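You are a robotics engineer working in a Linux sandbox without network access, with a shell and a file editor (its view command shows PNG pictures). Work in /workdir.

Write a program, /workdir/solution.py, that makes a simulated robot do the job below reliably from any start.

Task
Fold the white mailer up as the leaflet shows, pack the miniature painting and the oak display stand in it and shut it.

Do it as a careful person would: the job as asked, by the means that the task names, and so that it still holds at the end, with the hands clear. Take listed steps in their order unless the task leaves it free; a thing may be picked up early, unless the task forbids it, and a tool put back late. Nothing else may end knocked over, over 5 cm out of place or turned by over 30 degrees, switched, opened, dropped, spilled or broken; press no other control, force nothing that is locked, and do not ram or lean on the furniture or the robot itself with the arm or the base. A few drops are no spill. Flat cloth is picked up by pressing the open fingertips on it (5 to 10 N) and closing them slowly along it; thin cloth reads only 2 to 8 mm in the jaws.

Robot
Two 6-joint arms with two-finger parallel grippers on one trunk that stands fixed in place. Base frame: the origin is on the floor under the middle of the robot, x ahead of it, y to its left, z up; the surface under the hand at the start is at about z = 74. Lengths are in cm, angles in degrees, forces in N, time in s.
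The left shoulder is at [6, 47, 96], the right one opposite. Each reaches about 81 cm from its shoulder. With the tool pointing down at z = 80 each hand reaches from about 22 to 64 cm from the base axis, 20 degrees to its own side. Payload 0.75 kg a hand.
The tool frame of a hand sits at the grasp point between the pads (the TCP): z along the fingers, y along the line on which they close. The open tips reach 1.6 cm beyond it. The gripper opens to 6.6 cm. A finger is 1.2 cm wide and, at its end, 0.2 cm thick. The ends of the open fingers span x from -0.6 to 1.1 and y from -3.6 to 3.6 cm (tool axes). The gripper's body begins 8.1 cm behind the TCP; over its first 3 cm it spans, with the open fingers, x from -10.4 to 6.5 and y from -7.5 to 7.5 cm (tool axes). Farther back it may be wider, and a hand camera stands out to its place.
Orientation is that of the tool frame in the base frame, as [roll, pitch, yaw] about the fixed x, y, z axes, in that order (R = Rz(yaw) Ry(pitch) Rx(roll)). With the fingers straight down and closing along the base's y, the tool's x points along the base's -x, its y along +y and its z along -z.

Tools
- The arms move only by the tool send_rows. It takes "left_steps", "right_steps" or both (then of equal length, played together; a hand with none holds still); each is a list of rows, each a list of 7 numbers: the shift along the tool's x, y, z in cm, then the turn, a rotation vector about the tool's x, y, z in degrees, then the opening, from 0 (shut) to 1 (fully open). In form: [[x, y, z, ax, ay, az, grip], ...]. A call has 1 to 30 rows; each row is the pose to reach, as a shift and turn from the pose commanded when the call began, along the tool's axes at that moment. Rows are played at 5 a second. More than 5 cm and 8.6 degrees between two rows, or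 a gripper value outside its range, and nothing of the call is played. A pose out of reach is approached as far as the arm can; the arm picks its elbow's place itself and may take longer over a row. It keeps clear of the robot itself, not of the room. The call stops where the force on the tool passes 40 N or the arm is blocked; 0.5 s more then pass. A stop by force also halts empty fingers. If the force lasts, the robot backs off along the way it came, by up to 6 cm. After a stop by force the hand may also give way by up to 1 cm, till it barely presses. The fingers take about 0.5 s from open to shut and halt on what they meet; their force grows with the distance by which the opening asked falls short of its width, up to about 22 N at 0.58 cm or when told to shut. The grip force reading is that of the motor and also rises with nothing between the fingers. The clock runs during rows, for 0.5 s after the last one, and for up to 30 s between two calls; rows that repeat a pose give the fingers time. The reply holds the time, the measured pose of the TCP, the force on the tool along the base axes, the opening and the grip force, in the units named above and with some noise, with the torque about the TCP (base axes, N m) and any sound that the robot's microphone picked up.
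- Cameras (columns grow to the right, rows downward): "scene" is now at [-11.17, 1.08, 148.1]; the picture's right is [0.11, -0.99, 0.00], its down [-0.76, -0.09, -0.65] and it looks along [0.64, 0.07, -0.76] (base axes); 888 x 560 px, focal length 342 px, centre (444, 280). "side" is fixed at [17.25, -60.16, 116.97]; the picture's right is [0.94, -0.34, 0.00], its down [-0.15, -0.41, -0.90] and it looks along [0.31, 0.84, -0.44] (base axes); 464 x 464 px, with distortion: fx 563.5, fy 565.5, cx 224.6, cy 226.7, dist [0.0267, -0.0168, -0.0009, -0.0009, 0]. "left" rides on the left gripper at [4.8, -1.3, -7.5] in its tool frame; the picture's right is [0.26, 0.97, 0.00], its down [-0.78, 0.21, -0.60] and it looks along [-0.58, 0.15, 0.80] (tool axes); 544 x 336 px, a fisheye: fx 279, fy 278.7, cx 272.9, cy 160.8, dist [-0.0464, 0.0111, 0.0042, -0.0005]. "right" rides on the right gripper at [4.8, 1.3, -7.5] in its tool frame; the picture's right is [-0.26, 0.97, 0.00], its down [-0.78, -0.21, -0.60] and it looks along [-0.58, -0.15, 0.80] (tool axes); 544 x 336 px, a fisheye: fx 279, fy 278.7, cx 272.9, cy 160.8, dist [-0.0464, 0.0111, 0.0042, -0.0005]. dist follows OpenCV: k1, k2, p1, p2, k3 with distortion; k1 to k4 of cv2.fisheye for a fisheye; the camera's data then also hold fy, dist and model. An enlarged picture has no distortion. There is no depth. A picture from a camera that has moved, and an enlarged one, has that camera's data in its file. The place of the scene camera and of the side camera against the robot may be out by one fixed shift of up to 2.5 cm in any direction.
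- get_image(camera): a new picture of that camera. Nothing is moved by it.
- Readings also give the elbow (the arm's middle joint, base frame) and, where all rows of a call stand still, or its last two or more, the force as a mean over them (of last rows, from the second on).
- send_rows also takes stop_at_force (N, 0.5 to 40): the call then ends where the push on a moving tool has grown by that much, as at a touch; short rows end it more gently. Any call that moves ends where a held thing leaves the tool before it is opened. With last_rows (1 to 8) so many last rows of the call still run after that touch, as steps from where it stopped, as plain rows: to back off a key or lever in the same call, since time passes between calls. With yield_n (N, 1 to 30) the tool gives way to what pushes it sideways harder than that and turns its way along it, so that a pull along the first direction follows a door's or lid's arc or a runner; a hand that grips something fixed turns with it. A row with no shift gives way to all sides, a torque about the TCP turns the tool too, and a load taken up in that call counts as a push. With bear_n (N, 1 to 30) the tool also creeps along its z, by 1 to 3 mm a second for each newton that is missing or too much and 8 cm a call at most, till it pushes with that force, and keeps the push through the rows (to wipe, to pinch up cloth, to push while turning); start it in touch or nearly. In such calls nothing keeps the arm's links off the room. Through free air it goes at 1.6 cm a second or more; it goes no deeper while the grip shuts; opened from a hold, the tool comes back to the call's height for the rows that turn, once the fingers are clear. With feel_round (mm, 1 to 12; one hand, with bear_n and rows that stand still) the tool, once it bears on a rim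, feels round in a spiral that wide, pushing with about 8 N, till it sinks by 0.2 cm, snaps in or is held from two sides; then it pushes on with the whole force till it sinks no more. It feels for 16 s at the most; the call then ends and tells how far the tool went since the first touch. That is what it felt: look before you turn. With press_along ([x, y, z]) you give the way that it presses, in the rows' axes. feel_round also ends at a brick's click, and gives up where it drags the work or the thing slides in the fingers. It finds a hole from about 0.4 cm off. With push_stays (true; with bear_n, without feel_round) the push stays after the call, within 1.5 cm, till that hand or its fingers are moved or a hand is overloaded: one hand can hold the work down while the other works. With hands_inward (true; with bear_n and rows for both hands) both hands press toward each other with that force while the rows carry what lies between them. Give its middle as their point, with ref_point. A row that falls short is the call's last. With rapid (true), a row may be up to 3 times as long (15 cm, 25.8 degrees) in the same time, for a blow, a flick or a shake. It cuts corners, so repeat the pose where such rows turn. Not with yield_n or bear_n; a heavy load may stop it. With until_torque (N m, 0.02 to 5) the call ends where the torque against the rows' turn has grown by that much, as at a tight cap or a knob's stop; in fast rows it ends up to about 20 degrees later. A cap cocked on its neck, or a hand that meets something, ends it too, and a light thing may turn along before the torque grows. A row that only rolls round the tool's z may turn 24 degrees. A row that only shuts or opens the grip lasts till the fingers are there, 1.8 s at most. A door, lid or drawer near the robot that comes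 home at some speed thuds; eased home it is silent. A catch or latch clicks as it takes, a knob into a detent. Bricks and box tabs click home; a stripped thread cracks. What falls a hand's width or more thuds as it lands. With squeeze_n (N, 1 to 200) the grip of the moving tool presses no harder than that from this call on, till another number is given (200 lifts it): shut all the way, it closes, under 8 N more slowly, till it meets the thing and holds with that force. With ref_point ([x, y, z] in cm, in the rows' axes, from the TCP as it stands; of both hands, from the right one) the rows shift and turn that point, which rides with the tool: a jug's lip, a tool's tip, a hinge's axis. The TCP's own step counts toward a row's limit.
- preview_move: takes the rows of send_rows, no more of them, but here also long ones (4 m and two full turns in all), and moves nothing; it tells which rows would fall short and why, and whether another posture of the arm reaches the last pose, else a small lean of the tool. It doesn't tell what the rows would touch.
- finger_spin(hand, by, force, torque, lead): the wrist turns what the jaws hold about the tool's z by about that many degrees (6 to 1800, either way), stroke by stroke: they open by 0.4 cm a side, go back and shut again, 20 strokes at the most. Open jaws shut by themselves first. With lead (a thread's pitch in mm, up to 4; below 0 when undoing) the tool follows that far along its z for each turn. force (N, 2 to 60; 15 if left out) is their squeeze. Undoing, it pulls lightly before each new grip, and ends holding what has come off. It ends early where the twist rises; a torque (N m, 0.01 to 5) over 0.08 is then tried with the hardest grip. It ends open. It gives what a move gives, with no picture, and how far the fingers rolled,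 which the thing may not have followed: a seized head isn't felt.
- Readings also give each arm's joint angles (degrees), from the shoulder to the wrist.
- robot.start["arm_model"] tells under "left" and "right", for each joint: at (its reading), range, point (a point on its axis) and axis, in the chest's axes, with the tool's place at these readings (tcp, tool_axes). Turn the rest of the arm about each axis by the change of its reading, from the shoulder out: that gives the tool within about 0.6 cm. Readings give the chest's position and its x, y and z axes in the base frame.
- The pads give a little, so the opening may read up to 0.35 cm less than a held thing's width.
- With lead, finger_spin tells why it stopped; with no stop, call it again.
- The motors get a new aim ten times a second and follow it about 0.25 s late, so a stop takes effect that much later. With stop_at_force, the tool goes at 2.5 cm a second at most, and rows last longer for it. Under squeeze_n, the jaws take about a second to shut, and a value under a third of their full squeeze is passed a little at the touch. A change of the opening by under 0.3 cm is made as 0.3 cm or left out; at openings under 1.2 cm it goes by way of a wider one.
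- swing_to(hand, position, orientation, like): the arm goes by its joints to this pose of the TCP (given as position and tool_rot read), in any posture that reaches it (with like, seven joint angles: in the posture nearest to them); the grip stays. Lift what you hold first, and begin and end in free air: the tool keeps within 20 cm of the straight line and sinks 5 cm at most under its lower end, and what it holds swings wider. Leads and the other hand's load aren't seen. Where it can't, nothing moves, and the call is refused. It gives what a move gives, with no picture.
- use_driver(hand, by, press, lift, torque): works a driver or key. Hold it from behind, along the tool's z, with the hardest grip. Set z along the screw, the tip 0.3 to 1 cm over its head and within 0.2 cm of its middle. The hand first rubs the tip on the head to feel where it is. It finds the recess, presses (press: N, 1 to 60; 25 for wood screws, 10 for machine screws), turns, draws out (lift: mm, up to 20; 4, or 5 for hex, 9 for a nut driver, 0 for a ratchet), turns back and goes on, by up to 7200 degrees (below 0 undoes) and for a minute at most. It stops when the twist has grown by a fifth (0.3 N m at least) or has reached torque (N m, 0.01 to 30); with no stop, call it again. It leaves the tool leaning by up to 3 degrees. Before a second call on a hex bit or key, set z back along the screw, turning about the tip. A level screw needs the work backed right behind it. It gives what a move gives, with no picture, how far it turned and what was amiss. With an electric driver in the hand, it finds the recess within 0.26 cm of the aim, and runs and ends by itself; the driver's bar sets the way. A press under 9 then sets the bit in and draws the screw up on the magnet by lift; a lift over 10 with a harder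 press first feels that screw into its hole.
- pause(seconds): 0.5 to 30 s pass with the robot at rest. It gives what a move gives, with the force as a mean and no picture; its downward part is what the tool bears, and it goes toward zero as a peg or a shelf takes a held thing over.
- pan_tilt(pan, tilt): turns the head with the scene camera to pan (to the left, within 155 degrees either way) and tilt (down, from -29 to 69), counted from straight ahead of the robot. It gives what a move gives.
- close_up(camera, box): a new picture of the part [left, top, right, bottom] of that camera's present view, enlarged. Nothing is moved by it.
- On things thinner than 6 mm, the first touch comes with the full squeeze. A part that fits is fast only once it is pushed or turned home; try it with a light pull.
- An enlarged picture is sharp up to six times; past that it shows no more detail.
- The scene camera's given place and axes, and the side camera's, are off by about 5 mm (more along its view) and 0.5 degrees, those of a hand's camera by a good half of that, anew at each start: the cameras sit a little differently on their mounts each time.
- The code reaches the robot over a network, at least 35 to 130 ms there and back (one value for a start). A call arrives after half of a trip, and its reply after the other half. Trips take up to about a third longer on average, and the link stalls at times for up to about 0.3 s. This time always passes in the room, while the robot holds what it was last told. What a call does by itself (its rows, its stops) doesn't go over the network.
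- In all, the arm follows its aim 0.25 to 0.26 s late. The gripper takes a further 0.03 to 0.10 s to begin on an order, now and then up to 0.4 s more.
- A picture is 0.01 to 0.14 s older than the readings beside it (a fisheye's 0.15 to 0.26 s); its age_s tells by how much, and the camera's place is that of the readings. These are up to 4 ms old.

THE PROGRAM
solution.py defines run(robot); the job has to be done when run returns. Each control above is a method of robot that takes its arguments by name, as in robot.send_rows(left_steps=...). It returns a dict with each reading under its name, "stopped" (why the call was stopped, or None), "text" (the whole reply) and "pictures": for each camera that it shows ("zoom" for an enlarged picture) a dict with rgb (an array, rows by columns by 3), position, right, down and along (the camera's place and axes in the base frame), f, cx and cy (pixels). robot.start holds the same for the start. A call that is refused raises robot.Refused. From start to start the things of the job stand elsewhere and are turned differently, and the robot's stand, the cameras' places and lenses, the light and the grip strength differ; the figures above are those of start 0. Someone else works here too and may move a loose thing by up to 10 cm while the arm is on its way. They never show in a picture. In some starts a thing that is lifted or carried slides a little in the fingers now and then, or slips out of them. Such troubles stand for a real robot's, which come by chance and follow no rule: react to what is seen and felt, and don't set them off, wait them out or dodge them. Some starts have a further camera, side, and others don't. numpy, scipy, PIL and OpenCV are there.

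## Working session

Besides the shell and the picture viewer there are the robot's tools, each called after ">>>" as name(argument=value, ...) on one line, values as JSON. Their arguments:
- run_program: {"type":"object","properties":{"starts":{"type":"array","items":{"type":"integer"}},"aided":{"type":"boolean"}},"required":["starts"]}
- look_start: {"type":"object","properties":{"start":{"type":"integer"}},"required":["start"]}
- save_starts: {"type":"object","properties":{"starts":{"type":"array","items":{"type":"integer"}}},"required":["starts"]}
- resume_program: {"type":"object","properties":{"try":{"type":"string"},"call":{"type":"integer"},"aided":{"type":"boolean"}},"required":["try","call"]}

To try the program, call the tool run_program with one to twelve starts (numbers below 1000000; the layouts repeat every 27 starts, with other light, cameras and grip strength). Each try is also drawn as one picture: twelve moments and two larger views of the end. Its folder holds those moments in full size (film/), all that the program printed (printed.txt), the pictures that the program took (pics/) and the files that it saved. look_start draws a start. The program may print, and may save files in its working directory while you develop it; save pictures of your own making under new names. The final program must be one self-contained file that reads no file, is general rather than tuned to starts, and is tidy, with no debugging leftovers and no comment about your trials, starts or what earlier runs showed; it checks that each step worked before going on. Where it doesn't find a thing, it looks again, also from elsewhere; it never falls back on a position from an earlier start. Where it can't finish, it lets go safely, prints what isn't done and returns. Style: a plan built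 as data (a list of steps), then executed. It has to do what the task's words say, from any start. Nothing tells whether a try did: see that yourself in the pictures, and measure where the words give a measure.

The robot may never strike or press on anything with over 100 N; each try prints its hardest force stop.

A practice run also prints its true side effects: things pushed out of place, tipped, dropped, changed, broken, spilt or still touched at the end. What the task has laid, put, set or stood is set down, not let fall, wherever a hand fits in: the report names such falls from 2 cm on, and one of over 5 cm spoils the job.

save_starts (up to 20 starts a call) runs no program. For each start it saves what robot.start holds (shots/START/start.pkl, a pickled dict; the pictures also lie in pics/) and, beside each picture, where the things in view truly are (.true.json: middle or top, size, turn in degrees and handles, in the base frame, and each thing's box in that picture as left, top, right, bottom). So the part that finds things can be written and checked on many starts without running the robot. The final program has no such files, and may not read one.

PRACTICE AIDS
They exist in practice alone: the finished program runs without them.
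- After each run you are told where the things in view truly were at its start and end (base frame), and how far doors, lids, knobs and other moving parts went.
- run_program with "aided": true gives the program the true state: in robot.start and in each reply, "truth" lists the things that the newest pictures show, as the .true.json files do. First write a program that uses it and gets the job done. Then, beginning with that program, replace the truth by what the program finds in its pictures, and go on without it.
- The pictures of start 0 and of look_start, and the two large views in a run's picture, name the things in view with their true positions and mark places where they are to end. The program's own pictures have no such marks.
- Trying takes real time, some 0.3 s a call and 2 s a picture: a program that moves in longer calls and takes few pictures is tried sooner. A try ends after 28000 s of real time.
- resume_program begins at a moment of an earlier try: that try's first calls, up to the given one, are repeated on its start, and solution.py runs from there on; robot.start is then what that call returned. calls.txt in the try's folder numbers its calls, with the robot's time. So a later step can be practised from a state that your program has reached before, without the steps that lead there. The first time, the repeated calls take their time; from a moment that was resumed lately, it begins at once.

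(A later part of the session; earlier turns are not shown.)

```bash
cd /workdir; cat dev/fold.py
```

```text
# ---------------------------------------------------------------- folding
class Folder(Hands):
    def begin(self):
        """Finds the mailer, and learns each arm's errors by looking at it from several sides."""
        self.stow()
        self.call('pan_tilt', pan=8, tilt=52)
        self.scene = self.call('get_image', camera='scene')['pictures']['scene']
        for hand in HANDS:
            self.find_mount(hand)
        self.survey()
        for hand in HANDS:
            s, looks = SIDE[hand], 0
            self.swing(hand, self.away(hand))
            for ahead, forward, outward, spin in ((0, 0, 15, 0), (4, -35, 15, 50), (0, 30, 30, -50), (6, -15, 45, 0)):
                R = frame([-np.tan(np.radians(forward)), s*np.tan(np.radians(outward)), -1], rot('z', spin)@[-0.5, -s, 0])
                self.travel({hand: Aim(np.array([34+ahead, 9-s*11, TABLE+10]), R)})
                looks += self.look(hand)
            self.aside(hand)
            if looks < 2:
                raise Failed(f'the {hand} hand does not see the mailer')

    def straddle(self, hand, name, crease, out, length, x, goal):
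        """Lifts a flap off the table: one finger stands just inside its crease, the other grips its edge, and the hand rolls.

        It does so again till the flap has been at the goal, or stands between the jaws."""
        arm, R, wide = self.arms[hand], frame(-UP, x), min(OPEN, length+0.8)
        side, axis, level = -int(np.sign(R[:, 1]@out)), np.cross(out, UP), -np.degrees(0.22/wide)

        def at(roll, z=THICK, gap=wide, **more):
            return self.aim(np.array([*crease, z])-0.35*out, turn(roll*axis)@R, gap, side, **more)
        self.travel({hand: at(level, 7)})
        self.move({hand: at(level, 3)}, free=True)
        self.confirm(hand, {name: 5})
        self.land([hand], lambda _, z, push: at(3, z, push=push))
        for _ in range(5):
            angle = self.angle(name)
            grip, push, bite = 0.2+length*cosd(angle), 16 if angle < 15 else 8, 0.7 if angle < 15 else 1.5 if angle < 30 else 0.8
            self.move({hand: at(level, push=push)}, spin=3)
            self.move({hand: at(level, gap=grip, bite=bite, push=push)}, squeeze_n=10, hold=2)
            while angle >= 30 and grip > THICK and arm.squeeze < 6.5:
                grip = max(THICK, min(grip, arm.gap)-0.6)
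                angle = np.degrees(np.arccos((grip-THICK)/length))
                self.move({hand: at(level, gap=grip, bite=bite, push=push)}, hold=1)
            if arm.gap < 1:
                self.state[name] = 85
                return
            roll = min(goal-angle, 52)+level
            self.move({hand: [at(roll*f, gap=grip-less, bite=more, push=push*ease)
                              for f, less, more, ease in ((0.3, 0.05, bite, 1), (0.6, 0.15, 1.5, 0.8), (1, 0.4, 1.5, 0.7))]}, spin=3)
            held = arm.squeeze > 3
            self.move({hand: [replace(at(0, push=3), R=arm.aim.R), at(level, push=3)]})
            self.state[name] = 0.45*(angle+roll) if held else angle
            if not held or angle+roll > goal-11:
                break
        self.rise(hand, height=10)

    def lift_side(self, hand):
        self.straddle(hand, f'{hand} inner', (SIDE[hand]*15.92, 0), SIDE[hand]*X, 5.48, Y, 53)

    def lift_wing(self):
        self.straddle('left', 'left wing', (-8.18, 17.6), -X, 4.92, Y, 40)

    def fold_front(self, angle=141):
        def grip(front, gap=THICK, out=0., push=5):
            return self.across('front', (4, -HINGE-1.3), (0, 1), -X, gap, out, push, front=front)
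        self.straddle('left', 'front', (4, -HINGE), -Y, WALL, -X, 180)
        if self.arms['left'].gap > 1:
            raise Failed('the front wall slipped from the fingers')
        self.move({'left': grip(88, 1., -1.1, 0)}, hold=1)
        self.move({'left': grip(88, 1., 0, 0)}, step=0.5)
        self.pinch('left', grip(88, push=0))
        self.move({'left': [grip(front) for front in span(90, angle)]}, spin=3)
        self.wait(CREEP)
        self.move({'left': [grip(front) for front in span(angle, 84)]})
        self.state['front'] = 82
        self.move({'left': grip(84, 2.5, push=0)}, hold=1)
        self.move({'left': grip(84, 2.5, 9, 0)})

    def raise_back(self, angle=100):
        """One finger slides in under the lifted wing, and raises the lid and with it the back wall."""
        def fork(twist, back, up):
            return frame([1, -back, -up], rot('x', twist)@-Y)

        def under(x, z, push=0.):
            return self.aim([x, 14.8, z], fork(0, 0, 0.65), OPEN, side, push)

        def arc(start, end):
            keys = [(back, (-7.7, 14.6), fork(*tool)) for back, *tool in ((18, 5, 0, 0.65), (40, 30, 0.1, 0.6), (65, 55, 0.15, 0.5), (100, 80, 0.05, 0.45))]
            return self.arc('back', keys, start, end, gap=OPEN, side=side)
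        side, start = -int(np.sign(fork(0, 0, 0.65)[2, 1])), self.angle('back')
        self.hold('right', (3, -1.6), pose(1, 0, -15, 90), 18, OPEN)
        self.travel({'left': under(-15, 5)})
        if start < 15:
            self.land(['left'], lambda _, z, push: under(-15, z, push), 0)
            self.track('left', [under(*at) for at in ((-15, 0.9), (-14, 0.7), (-12.3, 0.45), (-10.5, 0.35), (-8.9, 0.35), (-8.6, 1.5), (-7.9, 2.2))])
        else:
            self.move({'left': self.beside(arc(start-10, angle)[0], [-8, 0, 1], [0, 0, 0])})
        self.move({'left': arc(max(20, start-10), angle)}, step=1.)
        self.firm('left')
        self.wait(CREEP)
        self.state['back'] = rest(angle+4)
        self.move({'left': arc(angle, 45)+self.beside(arc(angle, 45)[-1], [-9, 0.5, 4])})
        self.rise(*HANDS)

    def fold_back(self, angle=143):
        """The lid is taken from the side and swung over the floor; the other hand holds the floor till the lid needs its room."""
        def grip(back, gap=THICK, out=0.):
            lid = self.angle('lid') if gap > THICK else np.interp(back, [85, 112], [0, -7])
            return self.across('lid', (-6.8, 15.3), (cosd(33), -sind(33)), Y, gap, out, np.interp(back, [85, 105], [0, 3]), back=back, lid=lid)
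        self.hold('right', (1, -1.2), pose(1, 3, -21, 90))
        start = self.angle('back')
        self.travel({'left': grip(start, 5.5, 9)})
        self.move({'left': grip(start, 5.5)}, free=True)
        self.pinch('left', grip(start))
        self.move({'left': [grip(back) for back in span(start, 112)]})
        self.move({'right': self.beside(self.arms['right'].aim.eased(), [0, 0, 0], [0.5, -2.5, 7.5], [22, -5, 11])}, step=3.)
        self.move({'left': [grip(back) for back in span(112, angle)]})
        self.wait(CREEP)
        self.move({'left': [grip(back) for back in span(angle, 83)]})
        self.state.update(back=82, lid=0)
        self.move({'left': grip(83, 5.5)}, hold=1)
        self.move({'left': grip(83, 5.5, 9)})

    def fold_ears(self, hand, angle=140):
        s = SIDE[hand]
        self.steady(OTHER[hand])
        for end, e, tools in (('back', 1, [(50, -13, -88), (43, -22, -90), (47, -28, -100)]), ('front', -1, [(42, 0, 0), (45, -7, 0), (45, -8, 0)])):
            name, keys = f'{hand} {end} ear', [(a, (s*13., e*8.3), pose(s, *tool)) for a, tool in zip((0, 70, 140), tools)]
            if self.angle(name) > 76:
                continue
            path = self.arc(name, keys, self.angle(name)-3, angle)
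            high, *near = self.beside(path[0], [s*6, e*1.5, 8], [s*4, e*1.5, 3], [0, e*1.2, 0])
            self.travel({hand: high})
            self.move({hand: near}, free=True)
            self.move({hand: path}, step=1.)
            self.firm(hand)
            self.wait(CREEP)
            self.state[name] = rest(angle)
            path = self.arc(name, keys, angle, rest(angle)-12)
            self.move({hand: path}, step=1.5)
            self.move({hand: self.beside(path[-1], [s*2, 0, 1], [s*6, 0, 7])})
        self.rise(*HANDS)

    def brace(self, hand):
        """Holds both walls upright: the fingers pull the back ear down, and the hand's camera block bears on the front wall."""
        s, start = SIDE[hand], 2.7-WALL*cosd(self.angle('front'))

        def at(y, z, tilt, gap, push=0.):
            return self.aim([s*(8.99+0.3*(gap > THICK)), y, z], pose(s, 0, -tilt, -90), gap, push=push, bite=1.5*(gap <= THICK))
        self.steady(OTHER[hand])
        self.travel({hand: [at(start, 8, 45, 3.6), at(start, 1.8, 45, 3.6)]})
        for _ in range(1+(self.angle('back') < 80)):
            self.move({hand: [self.arms[hand].aim.eased(gap=3.6, bite=0.), at(3.9, 1.8, 45, 3.6)]}, step=0.6)
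            self.pinch(hand, at(3.9, 1.8, 45, THICK))
            self.move({hand: at(3.6, 1.25, 41, THICK, 10)}, step=0.3)
        self.rise(OTHER[hand])
        self.aside(OTHER[hand])
        for push in (14, 18):
            if self.measure(['front', 'back']) and self.angle('back') > 86:
                break
            self.move({hand: replace(self.arms[hand].aim, push=-push*UP)})

    def unbrace(self, hand):
        aim = self.arms[hand].aim.eased()
        self.move({hand: [aim, aim.eased(gap=3., bite=0.)]}, hold=2)
        self.move({hand: self.beside(self.arms[hand].aim, [0, -2.3, 0.5], [0, -2.6, 8])})

    def side_path(self, hand, shapes, y):
        """Aims for a fingertip on the inner wall. A shape holds the three creases' angles, the hand's lean, the tip's distance from the inner
        crease, its push inward and down, and the room that the other finger leaves behind the outer wall (nan for shut jaws)."""
        s, aims = SIDE[hand], []
        for i in np.arange(0, len(shapes)-0.9, 1/3):
            outer, top, inner, tilt, reach, inward, down, spare = (np.interp(i, range(len(shapes)), v) for v in np.array(shapes, float).T)
            R, creases = pose(s, tilt, np.interp(tilt, [8, 30], [-24, -10]), -90), {f'{hand} outer': outer, f'{hand} top': top}
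            aim = self.against(f'{hand} inner', inner, (s*(15.92+reach), y), R, side=int(np.sign(-s*R[0, 1])), **creases)
            axes, origin = placed({**self.state, **creases})[f'{hand} outer']
            behind = np.max(aim.side*(aim.at-origin-np.array([[s*15.22, 0, -THICK/2], [s*13, 0, -THICK/2]])@axes.T)@aim.R[:, 1])
            gap = 0. if np.isnan(spare) else float(np.clip(behind+spare, 3*(outer < 89), OPEN))
            aims.append(aim.shifted(max(TABLE+0.9-aim.at[2], 0)*UP, gap=gap, push=self.axes@[-s*inward, 0, -down]))
        return aims

    def raise_side(self, hand):
        """Shut fingers under the inner wall lift the whole side against the ears."""
        s = SIDE[hand]
        shapes = [(outer, top, inner, 38, reach, inward, 0, np.nan) for outer, top, inner, reach, inward in (
            (0, 0, 18, 5., 0), (8, 6, 36, 4.4, 1), (29, 9, 42, 4., 1), (57, 10, 44, 4., 1), (88, 10, 42, 4.2, 1.5))]
        self.travel({hand: self.beside(self.side_path(hand, shapes, -1.8)[0], [s*2, 0, 6])})
        self.look(hand, {f'{hand} inner': 5})
        path = self.side_path(hand, shapes, -1.8)
        self.move({hand: self.beside(path[0], [s*1.5, 0, 0])}, free=True)
        self.move({hand: path}, step=1.)
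        self.move({hand: [self.beside(aim, [s*k/6, 0, k/5])[0] for k, aim in enumerate(path[:4:-1])]+self.beside(path[5], [s*4, 0, 1])})
        self.state.update({f'{hand} outer': 45, f'{hand} top': 1, f'{hand} inner': 24})

    def roll_side(self, hand):
        """One finger rolls the inner wall over the ears and down; the jaws then squeeze it till its tabs drop into the slots."""
        s, arm, clicks = SIDE[hand], self.arms[hand], self.clicks

        def grip(gap, z, **more):
            return self.aim([s*8.97, -1.2, z], pose(s, 0, -23, -90), gap, **more)
        path = self.side_path(hand, [(38, 1, 24, 52, 1.5, 0, 0, 1), (65, 4, 28, 42, 1.5, 1, 0, 1), (90, 5, 30, 32, 1.5, 2, 1, 1),
                                     (91, 15, 52, 26, 1.5, 7, 4, 1), (91, 45, 55, 20, 1.8, 6, 6, 0.8), (91, 72, 58, 14, 2.4, 3, 6, 0.5),
                                     (90, 88, 58, 8, 3.5, 0, 4, 0.3), (90, 92, 62, 2, 5., 0, 2, 0.2)], -1.2)
        self.travel({hand: self.beside(path[0], [s*2, 0, 0])})
        for part in (path[:13], path[13:16], path[16:19], path[19:]):
            self.move({hand: part}, step=1., squeeze_n=12)
        for z in (1.5, 1.7, 1.9, 2.2):
            self.grip(hand, grip(0.9, z, bite=1.), 22)
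            if arm.gap < 1.05:
                break
        for push in (8, 12, 16):
            self.move({hand: grip(0.9, z-0.4, bite=1., push=push)}, hold=1)
            self.wait(2)
            if self.clicks > clicks:
                break
        self.state.update({f'{hand} outer': 90, f'{hand} top': 80, f'{hand} inner': 100, f'{hand} front ear': 90, f'{hand} back ear': 90})
        self.move({hand: [arm.aim.eased(), grip(2.5, 1.5)]}, hold=1)
        wide = self.beside(grip(OPEN, 1.5), [s*0.5, -1.3, 3])[0]
        self.move({hand: [wide, *self.beside(wide.shifted(-7*wide.R[:, 2]), [s*1.5, 0, 0])]})

    def lock_side(self, hand):
        holder = OTHER[hand]
        hold, free = (self.hold_box, self.free_box) if self.locked(holder) else (self.brace, self.unbrace)
        hold(holder)
        if self.angle(f'{hand} outer') < 30:
            self.raise_side(hand)
        self.roll_side(hand)
        free(holder)

    def fold_tuck(self, angle=110):
        """The tuck flap is only bent, not held, so that its spring will keep the lid shut."""
        def grip(tuck, gap=THICK, out=0.):
            return self.across('tuck', (5.6, 25.6), (-cosd(10), -sind(10)), Y, gap, out, tuck=tuck)
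        self.hold_box('left')
        start, end = self.angle('tuck'), 0.45*angle
        self.travel({'right': grip(start, 4., 6)})
        self.move({'right': grip(start, 4.)}, free=True)
        self.pinch('right', grip(start))
        self.move({'right': [grip(tuck) for tuck in (*span(start, angle), angle, angle, *span(angle, end))]})
        self.state['tuck'] = end
        self.move({'right': grip(end, 3.)}, hold=1)
        self.move({'right': grip(end, 3., 7)})
        self.free_box('left')

    def bend_wing(self, hand, angle=120):
        s, name = SIDE[hand], f'{hand} wing'

        def grip(wing, gap=THICK, out=0.):
            return self.across(name, (s*10.9, 17.9), (-s*cosd(24), -sind(24)), -Y, gap, out, **{name: wing})
        self.press_side(OTHER[hand], -1)
        start, away = self.angle(name), self.away(hand)
        near = grip(start, 4., 6)
        high = replace(near, at=away.at+(HAND+TIP[2])*(near.R-away.R)[:, 2])
        self.aside(hand)
        self.swing(hand, high, flipped=True)
        self.move({hand: near}, step=3., free=True)
        self.move({hand: grip(start, 4.)}, free=True)
        self.pinch(hand, grip(start))
        self.move({hand: [grip(wing) for wing in span(start, angle)]})
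        self.wait(CREEP)
        self.state[name] = rest(angle)
        self.move({hand: [grip(wing) for wing in span(angle, rest(angle))]})
        self.move({hand: grip(rest(angle), 3.)}, hold=1)
        self.move({hand: [grip(rest(angle), 3., 6), high]}, step=3., spin=7.5)
        self.swing(hand, away)
        self.leave(OTHER[hand])

    def fold_wings(self, angle=160):
        """Each hand squeezes a wing onto the lid, with one fingertip on the wing and the other behind the lid."""
        def squeeze(hand, wing, off=0.):
            R, (axes, origin) = pose(SIDE[hand], 62, 0, 180), placed(self.state)['lid']
            aim = self.against(f'{hand} wing', wing, (SIDE[hand]*12.1, 17.6), R, side=-int(np.sign(R[1, 1])), off=off)
            return replace(aim, gap=float(np.clip((aim.at-origin)@axes[:, 2]+THICK/2+np.interp(wing, [100, 135], [0.8, 0]), 0, OPEN)))
        start = min(map(self.angle, WINGS))
        self.travel({hand: squeeze(hand, start, 5) for hand in HANDS})
        self.move({hand: squeeze(hand, start, 1) for hand in HANDS}, free=True)
        for a, b in ((start, max(start, 90)), (max(start, 90), 130), (130, angle)):
            self.move({hand: [squeeze(hand, wing) for wing in span(a, b, 7)] for hand in HANDS}, step=1., squeeze_n=22)
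        self.wait(CREEP)
        ways = {}
        for hand, arm in self.arms.items():
            behind = replace(arm.aim, at=arm.aim.tip(-arm.aim.side), side=-arm.aim.side, gap=OPEN-0.6)
            ways[hand] = [behind, *self.beside(replace(behind, gap=OPEN), [0, 0.6, 0], [0, 0.6, 0], [SIDE[hand]*10, 0.6, 2])]
        self.move(ways)
        self.state.update(dict.fromkeys(WINGS, rest(angle)))

    def cup(self, lid, tuck):
        """The left hand with one finger on the lid and the other on the tuck flap."""
        panels, spots = placed({**self.state, 'lid': lid, 'tuck': tuck}), {'lid': (-1.5, 19.5), 'tuck': (-1.5, 25.3)}
        ends = {name: panels[name][1]+panels[name][0]@[*spot, 0] for name, spot in spots.items()}
        for _ in range(3):
            across = unit((ends['tuck']-ends['lid'])@self.axes*[0, 1, 1])
            R = frame(cosd(58)*np.cross(X, across)+sind(58)*X, X)
            side = int(np.sign(R[:, 1]@across))
            on_lid = self.against('lid', lid, spots['lid'], R, side=-side, tuck=tuck)
            ends = {'lid': on_lid.at, 'tuck': self.against('tuck', tuck, spots['tuck'], R, side=side, lid=lid).at}
        return replace(on_lid, gap=np.linalg.norm(ends['tuck']-ends['lid']))

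    def shut(self):
        """The tuck flap is steered in behind the front wall; then its finger rolls away, and the other presses the lid home."""
        self.press_side('right', 1)
        path = [self.cup(*shape) for shape in ((12, 80), (21, 90), (30, 100), (38, 108), (45, 116), (52, 118), (58, 120), (63, 119), (67, 117), (70, 115))]
        self.travel({'left': self.beside(path[0], [-3, 5, 5])})
        for part in (path[:1], path[1:3], path[3:5], path[5:7], path[7:8], path[8:]):
            self.move({'left': part}, step=1.)
        for lid, f, gap, force in ((72, 0.45, 4.1, 2), (74, 0.85, 5., 2), (77, 1, OPEN, 2), (85, 1, OPEN, 2), (91, 1, OPEN, 3), (91, 1, OPEN, 10)):
            R = blend(self.axes.T@path[-1].R, pose(-1, 50, -8, 180), f)
            self.move({'left': self.against('lid', lid, (-1.5, 19.5), R, gap, path[-1].side, force=force)}, step=0.7)
        self.wait(CREEP)
        self.state.update(lid=90, tuck=90)
        self.rise('left')
        self.leave('right')
```

```bash
cd /workdir; cat dev/plan.py; cat dev/dbg.py; cat dev/mk.sh; cat dev/tools.py dev/sub.py dev/sheet.py
```

```text
# ---------------------------------------------------------------- packing
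LOW_GRIP = 0.45                                               # height of the fingertips beside a thing that is taken


class Job(Folder):
    load = None                                               # the thing in a hand

    def find(self, thing):
        """Where a thing lies. It is sought with the hands aside, then with them out of view, then by its hand's camera."""
        state = self.spot(thing, 'scene')
        if not state:
            self.stow()
            state = self.spot(thing, 'scene')
        for x in (34, 46, 54):
            if not state:
                self.swing(thing.hand, Aim(np.array([x, thing.parking[1], TABLE+20]), frame([0.3, 0, -1], -X)))
                state = self.spot(thing, thing.hand)
        if not state:
            raise Failed(f'the {thing.name} cannot be found')
        self.aside(*HANDS)
        return state

    def over_thing(self, state, grip, out=0., up=0., **more):
        """The aim for taking a thing, drawn back by out and raised by up; grip gives the tool's axes in the thing's frame."""
        R = rot('z', state['yaw'])@grip
        return Aim(np.array([state['x'], state['y'], TABLE+LOW_GRIP+up])-out*R[:, 2], R, **more)

    def take(self, thing, state, grip):
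        hand, arm, width = thing.hand, self.arms[thing.hand], thing.size[1]
        self.travel({hand: self.over_thing(state, grip, 8, 3)})
        for out in (8, 4):
            self.move({hand: self.over_thing(state, grip, out)}, free=True)
            seen = self.spot(thing, hand, state)
            if not seen or np.hypot(seen['x']-state['x'], seen['y']-state['y']) > 2.5:
                raise Failed(f'the {thing.name} is not where it was')
            state.update(seen, yaw=(seen['yaw']-state['yaw']+90) % 180-90+state['yaw'])
        self.move({hand: self.over_thing(state, grip, 2.2)}, free=True)
        self.move({hand: self.over_thing(state, grip)}, step=0.7)
        if arm.miss(arm.aim)[2] < -0.7:
            raise Failed(f'a finger came down on the {thing.name}')
        self.grip(hand, self.over_thing(state, grip, gap=width, bite=1.5), 16)
        self.load = thing
        self.check_grip()

    def check_grip(self):
        thing = self.load
        if abs(self.arms[thing.hand].gap-thing.size[1]+0.1) > 0.45:
            self.load = None
            raise Failed(f'the {thing.name} is not in the hand')

    def let_go(self, gap):
        hand, self.load = self.load.hand, None
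        self.move({hand: self.arms[hand].aim.eased(gap=gap, bite=0.)}, hold=2)
        self.move({hand: self.arms[hand].aim.shifted(3*UP)}, step=1.)
        self.rise(hand, height=12)

    def set_down(self):
        """Puts what is held on the table, beside the mailer."""
        hand = self.load.hand
        aim = self.arms[hand].aim.eased()
        x = SIDE[hand]*(aim.at-self.origin)@self.axes[:, 0]
        if x < 20 and self.angle('front') > 20:
            self.rise(hand, height=9)
            self.move({hand: self.beside(self.arms[hand].aim, [SIDE[hand]*(20-x), -2, 0])})
        aim = self.arms[hand].aim
        self.move({hand: aim.shifted((TABLE+LOW_GRIP-aim.at[2])*UP)}, step=1.)
        self.let_go(OPEN)

    def packing_grip(self, thing, state):
        """The grip that will lay a thing in the mailer from front to back, and how cramped it is where the thing lies."""
        grips = [rot('z', turned)@pose(SIDE[thing.hand], 0, -15, 90) for turned in (90, -90)]
        cramps = [self.arms[thing.hand].cramp(*(self.over_thing(state, grip, out) for out in (9, 0))) for grip in grips]
        return grips[np.argmin(cramps)], min(cramps)

    def park(self, thing):
        """Moves a thing, just above the table, to where the folding leaves it alone and it is easy to take."""
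        hand, state = thing.hand, self.find(thing)
        inmost = np.min(-SIDE[hand]*(np.concatenate(thing.faces(state))[:, 1]-thing.parking[1]))
        if inmost > -2 and self.packing_grip(thing, state)[1] < 0.3:
            return

        def carry(grip, turned):
            ends = [[state[k] for k in PLACE], [*thing.parking, state['yaw']+turned]]
            return [self.over_thing(dict(zip(PLACE, at)), grip, 0, 1.5, gap=thing.size[1], bite=1.5) for at in np.linspace(*ends, 12)]

        def cost(way):
            along, across, spin, turned = way
            cramp = self.arms[hand].cramp(*carry(pose(1, along, across, spin), turned))
            return cramp+abs(along)/300+abs(across)/40+abs(turned)/1000
        ways = product((0, 15, -15, 30, -30, 40, -40), (0, 10, -10), (0, 180), (-state['yaw'] % 180, -state['yaw'] % 180-180))
        *lean, turned = min(ways, key=cost)
        self.take(thing, state, pose(1, *lean))
        self.rise(hand, height=LOW_GRIP+1.5)
        path = carry(pose(1, *lean), turned)
        self.move({hand: path}, free=True)
        self.check_grip()
        self.move({hand: path[-1].shifted(-1.5*UP)}, step=0.5)
        self.let_go(OPEN)

    def in_box(self, state):
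        x, y, _ = (np.array([state['x'], state['y'], TABLE])-self.origin)@self.axes
        return abs(x) < 7.5 and abs(y) < 4

    def pack(self, thing):
        hand, s, state = thing.hand, SIDE[thing.hand], self.find(thing)
        if self.in_box(state):
            return
        if self.packing_grip(thing, state)[1] > 1:
            self.park(thing)
            self.aside(hand)
            state = self.find(thing)
        self.take(thing, state, self.packing_grip(thing, state)[0])

        def at(x, y, z):
            return self.aim([x, y, z], pose(s, 0, -15, 90), thing.size[1], bite=1.5)
        x, y = thing.seat
        self.rise(hand, height=3)
        self.check_grip()
        self.travel({hand: at(s*21, -4, 4)})
        self.check_grip()
        self.move({hand: [at(s*18, -4, 8.5), at(s*13, -3, 9)]}, step=3., free=True)
        self.confirm(hand)
        self.move({hand: at(x, -2, 8.5)}, free=True)
        self.move({hand: at(x, y, 7.5)}, step=1., free=True)
        self.check_grip()
        self.in_hand(thing)
        self.move({hand: at(x, y, LOW_GRIP+THICK)}, step=0.7)
        if self.arms[hand].miss(self.arms[hand].aim)[2] < -1.3:
            raise Failed(f'the {thing.name} does not go down into the mailer')
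        self.let_go(thing.size[1]+0.6)
        self.aside(hand)
        self.survey()
        if not self.in_box(self.find(thing)):
            raise Failed(f'the {thing.name} is not in the mailer')

    def in_hand(self, thing):
        self.picture(thing.hand)

    def retreat(self):
        """Sets down what is held and takes the hands away, the one that moved last first."""
        for hand in self.order[::-1]:
            for _ in range(3):
                try:
                    if self.load and self.load.hand == hand:
                        self.set_down()
                    self.withdraw(hand)
                    break
                except Failed as trouble:
                    print(f'Taking the {hand} hand away: {trouble}')


# ---------------------------------------------------------------- the plan
@dataclass
class Step:
    what: str
    do: Callable
    args: tuple = ()
    station: tuple = None                                     # x, y and yaw that the mailer needs for it
    goal: dict = field(default_factory=dict)                  # the least angles at which creases have to stay after it
    also: tuple = ()                                          # other creases that it may move


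PAINTING = Thing('miniature painting', (10, 5, 1.8), 0., 'left', (42, 49), (-2.6, 0.55))
STAND = Thing('oak display stand', (7, 4.2, 1.7), -0.48, 'right', (48, -25.5), (3.2, 0.8))
NEAR, TURNED, MIDDLE = (33, 1, -90), (33, 9, -65), (37.5, 4, -90)
WALLS = ('front', 'back')
TRIES = 4
PLAN = [
    Step('find the mailer', Job.begin),
    Step('move the stand clear of the folding', Job.park, (STAND,)),
    Step('move the painting clear of the folding', Job.park, (PAINTING,)),
    Step('lift the left side off the table', Job.lift_side, ('left',), NEAR, {'left inner': 15}),
    Step('lift the right side off the table', Job.lift_side, ('right',), NEAR, {'right inner': 15}),
    Step('lift the left wing off the table', Job.lift_wing, (), TURNED, {'left wing': 5}),
    Step('fold the front wall up', Job.fold_front, (), TURNED, {'front': 72}),
    Step('raise the back wall', Job.raise_back, (), TURNED, {'back': 48}),
    Step('fold the back wall up', Job.fold_back, (), MIDDLE, {'back': 76}, ('front',)),
    Step('fold the right ears in', Job.fold_ears, ('right',), MIDDLE, {'right back ear': 75, 'right front ear': 75}, WALLS),
    Step('fold the left ears in', Job.fold_ears, ('left',), MIDDLE, {'left back ear': 75, 'left front ear': 75}, WALLS),
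    Step('fold and lock the left side', Job.lock_side, ('left',), MIDDLE, {'left outer': 82}, WALLS),
    Step('fold and lock the right side', Job.lock_side, ('right',), MIDDLE, {'right outer': 82}, WALLS),
    Step('pack the painting', Job.pack, (PAINTING,), MIDDLE),
    Step('pack the stand', Job.pack, (STAND,), MIDDLE),
    Step('fold the tuck flap', Job.fold_tuck, (), MIDDLE, {'tuck': 35}, ('lid',)),
    Step('bend the right wing', Job.bend_wing, ('right',), MIDDLE, {'right wing': 58}, ('lid',)),
    Step('bend the left wing', Job.bend_wing, ('left',), MIDDLE, {'left wing': 58}, ('lid',)),
    Step('fold the wings in', Job.fold_wings, (), MIDDLE, dict.fromkeys(WINGS, 88), ('lid', 'tuck')),
    Step('shut the lid', Job.shut, (), MIDDLE, {'lid': 86})]


def carry_out(job, step):
    """Does a step, and does it again till it is seen to have worked. Tells whether it has."""
    creases = [name for name in PANELS if name in (*step.also, *step.goal)]

    def short():
        return [f'the {name} is at {job.angle(name):.0f} degrees' for name, least in step.goal.items() if job.angle(name) < least]
    for attempt in range(TRIES):
        try:
            if attempt and job.scene:
                job.survey(creases)
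            if short() or not step.goal:
                job.anchor()
                if step.station:
                    job.place(step.station)
                step.do(job, *step.args)
                job.aside(*HANDS)
                job.survey(creases)
            if short():
                raise Failed(', '.join(short()))
            return True
        except Failed as trouble:
            print(f'Try {attempt+1} to {step.what}: {trouble}')
            job.retreat()
    return False


def run(robot):
    job = Job(robot)
    for i, step in enumerate(PLAN):
        if not carry_out(job, step):
            print('Not done:', '; '.join(left.what for left in PLAN[i:]))
            return
    print('The mailer is folded, packed and shut.')


# ---- debugging aids (never in the final file)
import pickle, builtins, sys, traceback
say = builtins.print
def log(*a):
    with open('log.txt', 'a') as f: say(*a, file=f)
def print(*a): say(*a); log('#', *a)
np.set_printoptions(precision=2, suppress=True, linewidth=200)
def vec(v, n=2): return ','.join(f'{c:.{n}f}' for c in v)
def abbr(name): return ''.join({'left': 'L', 'right': 'R', 'front': 'f', 'back': 'b', 'ear': 'E', 'outer': 'out', 'inner': 'in', 'wing': 'W'}.get(w, w) for w in name.split())
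TRUE, SHOWN, ITEMS = {}, {}, {}
def absorb(reply):
    for t in reply.get('truth', []):
        if t['name'] == 'white mailer': TRUE.update(x=t['centre'][0], y=t['centre'][1], yaw=t['yaw'], tilt=t['tilt'])
        elif 'now' in t: TRUE[t['name'][13:].replace('wall top', 'top').replace(' wall', '').replace('lid wing', 'wing').replace(' flap', '')] = t['now']
        elif t['name'] in ('miniature painting', 'oak display stand'): ITEMS[t['name']] = t
def brief():
    out = []
    if 'x' in TRUE:
        b = np.array([TRUE['x'], TRUE['y'], TRUE['yaw']/5, TRUE['tilt']/3])
        if np.abs(b-SHOWN.get('box', 99)).max() > 0.19: SHOWN['box'] = b; out.append(f"box {TRUE['x']},{TRUE['y']},{TRUE['yaw']:.0f}"+(f" tilt{TRUE['tilt']}" if TRUE['tilt'] else ''))
    out += [f'{abbr(k)}={v:.0f}' for k, v in sorted(TRUE.items()) if k in PANELS and abs(v-SHOWN.get(k, 0)) > 1.5 and not SHOWN.update({k: v})]
    for k, t in ITEMS.items():
        b = np.array([*t['centre'], t['yaw']/10, t['tilt']/10])
        if np.abs(b-SHOWN.get(k, 999)).max() > 0.15: SHOWN[k] = b; out.append(f"{k.split()[-1]} {vec(t['centre'], 1)},{t['yaw']:.0f}"+(f" tilt{t['tilt']}" if t['tilt'] else ''))
    return ' '.join(out)
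def wrap(cls, name):
    def deco(f):
        old = getattr(cls, name); setattr(cls, name, lambda self, *a, **k: f(old, self, *a, **k))
    return deco
def caller():
    f = sys._getframe(2); names = []
    while f and len(names) < 2:
        if f.f_code.co_name not in ('<lambda>', '_', 'travel', 'move', '<dictcomp>', 'run', 'carry_out'): names.append(f.f_code.co_name+(f':{f.f_lineno-f.f_code.co_firstlineno}' if not names else ''))
        f = f.f_back
    return '<'.join(names[:1])
@wrap(Rig, 'call')
def _(old, self, control, **k):
    r = old(self, control, **k); absorb(r)
    notes = [l[:170] for l in r.get('text', '').split('\n') if 'heard' in l or 'stopped in' in l or 'out of reach' in l or 'left the tool' in l]
    if notes or r.get('stopped'): log('  !', control, notes or r['stopped'][:170])
    if r.get('pictures') and control in ('get_image', 'close_up'): self.shots = getattr(self, 'shots', 0)+1
    return r
def hands(job, names):
    out = []
    for h in names:
        a = job.arms[h]; n = a.now(); B, o = (job.axes, job.origin) if job.state else (np.eye(3), np.zeros(3))
        out.append(f"{h[0]} {vec((n.tip(a.aim.side)-o)@B)} m{vec(a.miss(a.aim)@B, 1)} gap{a.gap} g{a.squeeze:.0f} F{vec(a.reading('contact_force')@B, 0)}")
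    return ' | '.join(out)
@wrap(Rig, 'move')
def _(old, self, ways, **k):
    who = caller()
    try: old(self, ways, **k)
    finally: log(f"{self.last['time']:.0f}", who, hands(self, ways), brief())
@wrap(Rig, 'wait')
def _(old, self, seconds):
    old(self, seconds)
    if seconds > 1: log('  wait', brief())
LAST = {}
@wrap(Shape, 'snap')
def _(old, self, *a):
    LAST['fit'] = f = old(self, *a); LAST['best'] = max(f.hits, LAST.get('best', 0))
    if f.hits == LAST['best']: LAST['top'] = (f.hits, f.share, [f.state.get(k, 0) for k in CAMERA])
    return f
@wrap(Eyes, 'look')
def _(old, self, camera, creases={}, picture=None):
    LAST['best'] = 0; ok = old(self, camera, creases, picture); hits, share, err = LAST['top']
    log(f"  look#{self.shots} {camera} {'ok' if ok else 'NO'} {hits} {share:.2f} err {vec(err)} at {vec([self.state[k] for k in PLACE])}"
        + (f" off {vec([self.state[k]-TRUE[k] for k in PLACE], 1)}" if 'x' in TRUE else ''),
        *(f"{abbr(k)}={self.state.get(k, 0):.0f}/{TRUE.get(k, np.nan):.0f}" for k in creases))
    return ok
@wrap(Eyes, 'picture')
def _(old, self, camera, *a):
    p = old(self, camera, *a)
    SHOTS[self.shots] = dict(camera=camera, state=dict(self.state), true=dict(TRUE), items=dict(ITEMS), job=snapshot(self), last={k: v for k, v in self.last.items() if k not in ('pictures', 'text', 'truth')})
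    return p
@wrap(Eyes, 'touched')
def _(old, self, hand, height):
    a = self.arms[hand]; z = a.now().tip(a.aim.side)[2]; old(self, hand, height); log(f'  touched {hand} {z-TABLE:.2f} -> {a.now().tip(a.aim.side)[2]-TABLE:.2f}')
@wrap(Eyes, 'find_mount')
def _(old, self, hand):
    old(self, hand); log('  mount', hand, LAST['fit'].hits, self.mounts[hand][:3])
@wrap(Eyes, 'spot')
def _(old, self, thing, camera, near=None):
    st = old(self, thing, camera, near); t = ITEMS.get(thing.name)
    log(f'  spot#{self.shots} {thing.name.split()[-1]} {camera}', st and f"{vec([st[k] for k in PLACE])} {LAST['fit'].hits} {LAST['fit'].share:.2f}", t and f"true {vec(t['centre'], 1)},{t['yaw']:.0f}")
    return st
SHOTS, CKPT = {}, {}
def snapshot(job):
    return pickle.dumps(({k: v for k, v in job.__dict__.items() if k not in ('robot', 'last', 'arms', 'scene', 'load')},
                         job.scene and {k: v for k, v in job.scene.items() if k != 'rgb'},
                         {h: {k: (v.__dict__ if k == 'aim' else v) for k, v in a.__dict__.items() if k != 'rig'} for h, a in job.arms.items()}))
def restore(job, raw):
    own, scene, arms = pickle.loads(raw); job.__dict__.update(own); job.scene = scene and {**scene, 'rgb': np.zeros((560, 888, 3))}
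    for h, d in arms.items(): job.arms[h].__dict__.update({**d, 'aim': Aim(**d['aim'])})
def run(robot):
    job = Job(robot); first = 0; absorb(robot.start)
    if robot.start['time'] > 0.05:
        t = min(SAVED, key=lambda k: abs(k-robot.start['time'])); first, raw = SAVED[t]; restore(job, raw); job.shots = 0
        CKPT.update({k: v for k, v in SAVED.items() if k <= t}); log('resumed', t, robot.start['time'])
    try:
        for i, step in list(enumerate(PLAN))[first:globals().get('UNTIL')]:
            job.wait(0.5); CKPT[round(job.last['time'], 1)] = (i, snapshot(job)); pickle.dump(CKPT, open('ckpt.pkl', 'wb')); log('==', i, step.what, f"t={job.last['time']:.0f}")
            if not carry_out(job, step):
                print('Not done:', i, step.what); break
        else:
            print('All done.'); job.wait(0.5); CKPT[round(job.last['time'], 1)] = (i+1, snapshot(job))
        if job.state: job.picture('scene', None, 20)
    except Exception:
        print(traceback.format_exc()[-900:])
    finally:
        pickle.dump(SHOTS, open('shots.pkl', 'wb')); pickle.dump(CKPT, open('ckpt.pkl', 'wb'))
        log('end', ' '.join(f'{abbr(k)}={v:.0f}' for k, v in TRUE.items()))
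#!/bin/sh
# mk.sh final | mk.sh dev ['extra python'] [RUN_START]: builds solution.py; with RUN_START (e.g. 061_start4) embeds its checkpoints
cd /workdir; cat dev/core.py dev/vis.py dev/eyes.py dev/hands.py dev/fold.py dev/plan.py > solution.py
[ "$1" = dev ] && { cat dev/dbg.py >> solution.py; echo "$2" >> solution.py; }
[ -n "$3" ] && python3 - $3 <<'P'
import sys,pickle,base64,zlib
d='/workdir/runs/'+sys.argv[1]; raw=open(d+'/ckpt.pkl','rb').read(); ck=pickle.loads(raw)
open('/workdir/solution.py','a').write(f"\nimport base64, zlib\nSAVED = pickle.loads(zlib.decompress(base64.b64decode({base64.b64encode(zlib.compress(raw))!r})))\n")
calls=[l.split() for l in open(d+'/calls.txt') if l[0].isdigit()]
print(sys.argv[1], '; '.join(f"{v[0]}@{min((c for c in calls if 'pause' in ' '.join(c)),key=lambda c:abs(float(c[1])-t))[0]}" for t,v in list(ck.items())))
P
python3 -m py_compile solution.py
import json, glob, os, pickle
for _n in ('core', 'vis', 'eyes'): exec(open(f'/workdir/dev/{_n}.py').read())
np.set_printoptions(precision=2, suppress=True, linewidth=200)
def load(png):
    d = json.load(open(png[:-4]+'.json')); d['rgb'] = cv2.imread(png)[..., ::-1].copy(); return d
def draw(shape, state, scale=1.5, reach=0.12):
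    view = shape.view; px, _, _, _, drop, shown = shape.across(state, reach)
    im = cv2.resize(view.rgb[..., ::-1].astype(np.uint8), None, fx=scale, fy=scale, interpolation=cv2.INTER_CUBIC)
    for p, on, vis in zip(px, drop.max(1) > 0.12, shown):
        if vis: cv2.circle(im, tuple(int(v) for v in (p*scale-0.5)*16), 22, (0, 200, 0) if on else (0, 0, 255), -1, cv2.LINE_AA, 4)
    return im
def grid(ims, cols, w):
    ims = [cv2.resize(i, (w, int(w*ims[0].shape[0]/ims[0].shape[1])), interpolation=cv2.INTER_AREA) for i in ims]
    while len(ims) % cols: ims.append(ims[0]*0)
    cv2.imwrite('/workdir/tmp/a.png', np.vstack([np.hstack(ims[i:i+cols]) for i in range(0, len(ims), cols)]))
def files(run):
    """look number -> picture file"""
    calls = [l.split() for l in open(f'/workdir/runs/{run}/calls.txt') if l[0].isdigit()]
    return [c for c in calls if 'get_image' in ' '.join(c) or 'close_up' in ' '.join(c)]
def shot(run, n, cls=None):
    """(eyes as they were before that look, picture, record)"""
    s = pickle.load(open(f'/workdir/runs/{run}/shots.pkl', 'rb'))[n]
    class R: start = s['last']
    e = (cls or Eyes)(R); own, scene, arms = pickle.loads(s['job']); e.__dict__.update(own)
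    for h, d in arms.items(): e.arms[h].__dict__.update({**d, 'aim': Aim(**d['aim'])})
    pic = load(picfile(run, n)); e.picture = lambda *a: pic
    return e, pic, s
def picfile(run, n):
    fs = sorted((f for f in glob.glob(f'/workdir/runs/{run}/pics/*.png') if not os.path.basename(f).startswith('000')), key=lambda f: int(os.path.basename(f).split('_')[0]))
    return fs[n-1]
def sub(f, a, b, n=1):
    s = open(f'/workdir/dev/{f}.py').read(); assert s.count(a) == n, (f, a, s.count(a)); open(f'/workdir/dev/{f}.py', 'w').write(s.replace(a, b))
def swap(f, first, last, new):
    s = open(f'/workdir/dev/{f}.py').read(); a = s.index(first); b = s.index(last, a+1); open(f'/workdir/dev/{f}.py', 'w').write(s[:a]+new+s[b:])
"""sheet.py RUN [pattern] [cols] [width] [slice] : contact sheet of a run's pictures -> tmp/a.png"""
import sys, glob, cv2, numpy as np, os
run=glob.glob(f'/workdir/runs/{int(sys.argv[1]):03d}_*')[0]
pat=sys.argv[2] if len(sys.argv)>2 else 'zoom'
cols=int(sys.argv[3]) if len(sys.argv)>3 else 3
w=int(sys.argv[4]) if len(sys.argv)>4 else 500
fs=sorted(glob.glob(run+'/film/*.png')) if pat=='film' else sorted(f for p in pat.split(',') for f in glob.glob(f'{run}/pics/*{p}*.png') if not os.path.basename(f).startswith('000'))
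if len(sys.argv)>5:
    fs=eval('fs['+sys.argv[5]+']') if ':' in sys.argv[5] else [fs[int(i)] for i in sys.argv[5].split(',')]
ims=[]
for f in fs:
    im=cv2.resize(cv2.imread(f),(w,int(w*560/888)),interpolation=cv2.INTER_AREA)
    cv2.putText(im,os.path.basename(f)[:-4],(3,14),0,0.5,(0,0,255),1); ims.append(im)
while len(ims)%cols: ims.append(np.zeros_like(ims[0]))
cv2.imwrite('/workdir/tmp/a.png',np.vstack([np.hstack(ims[i:i+cols]) for i in range(0,len(ims),cols)]))
print(len(fs))
```

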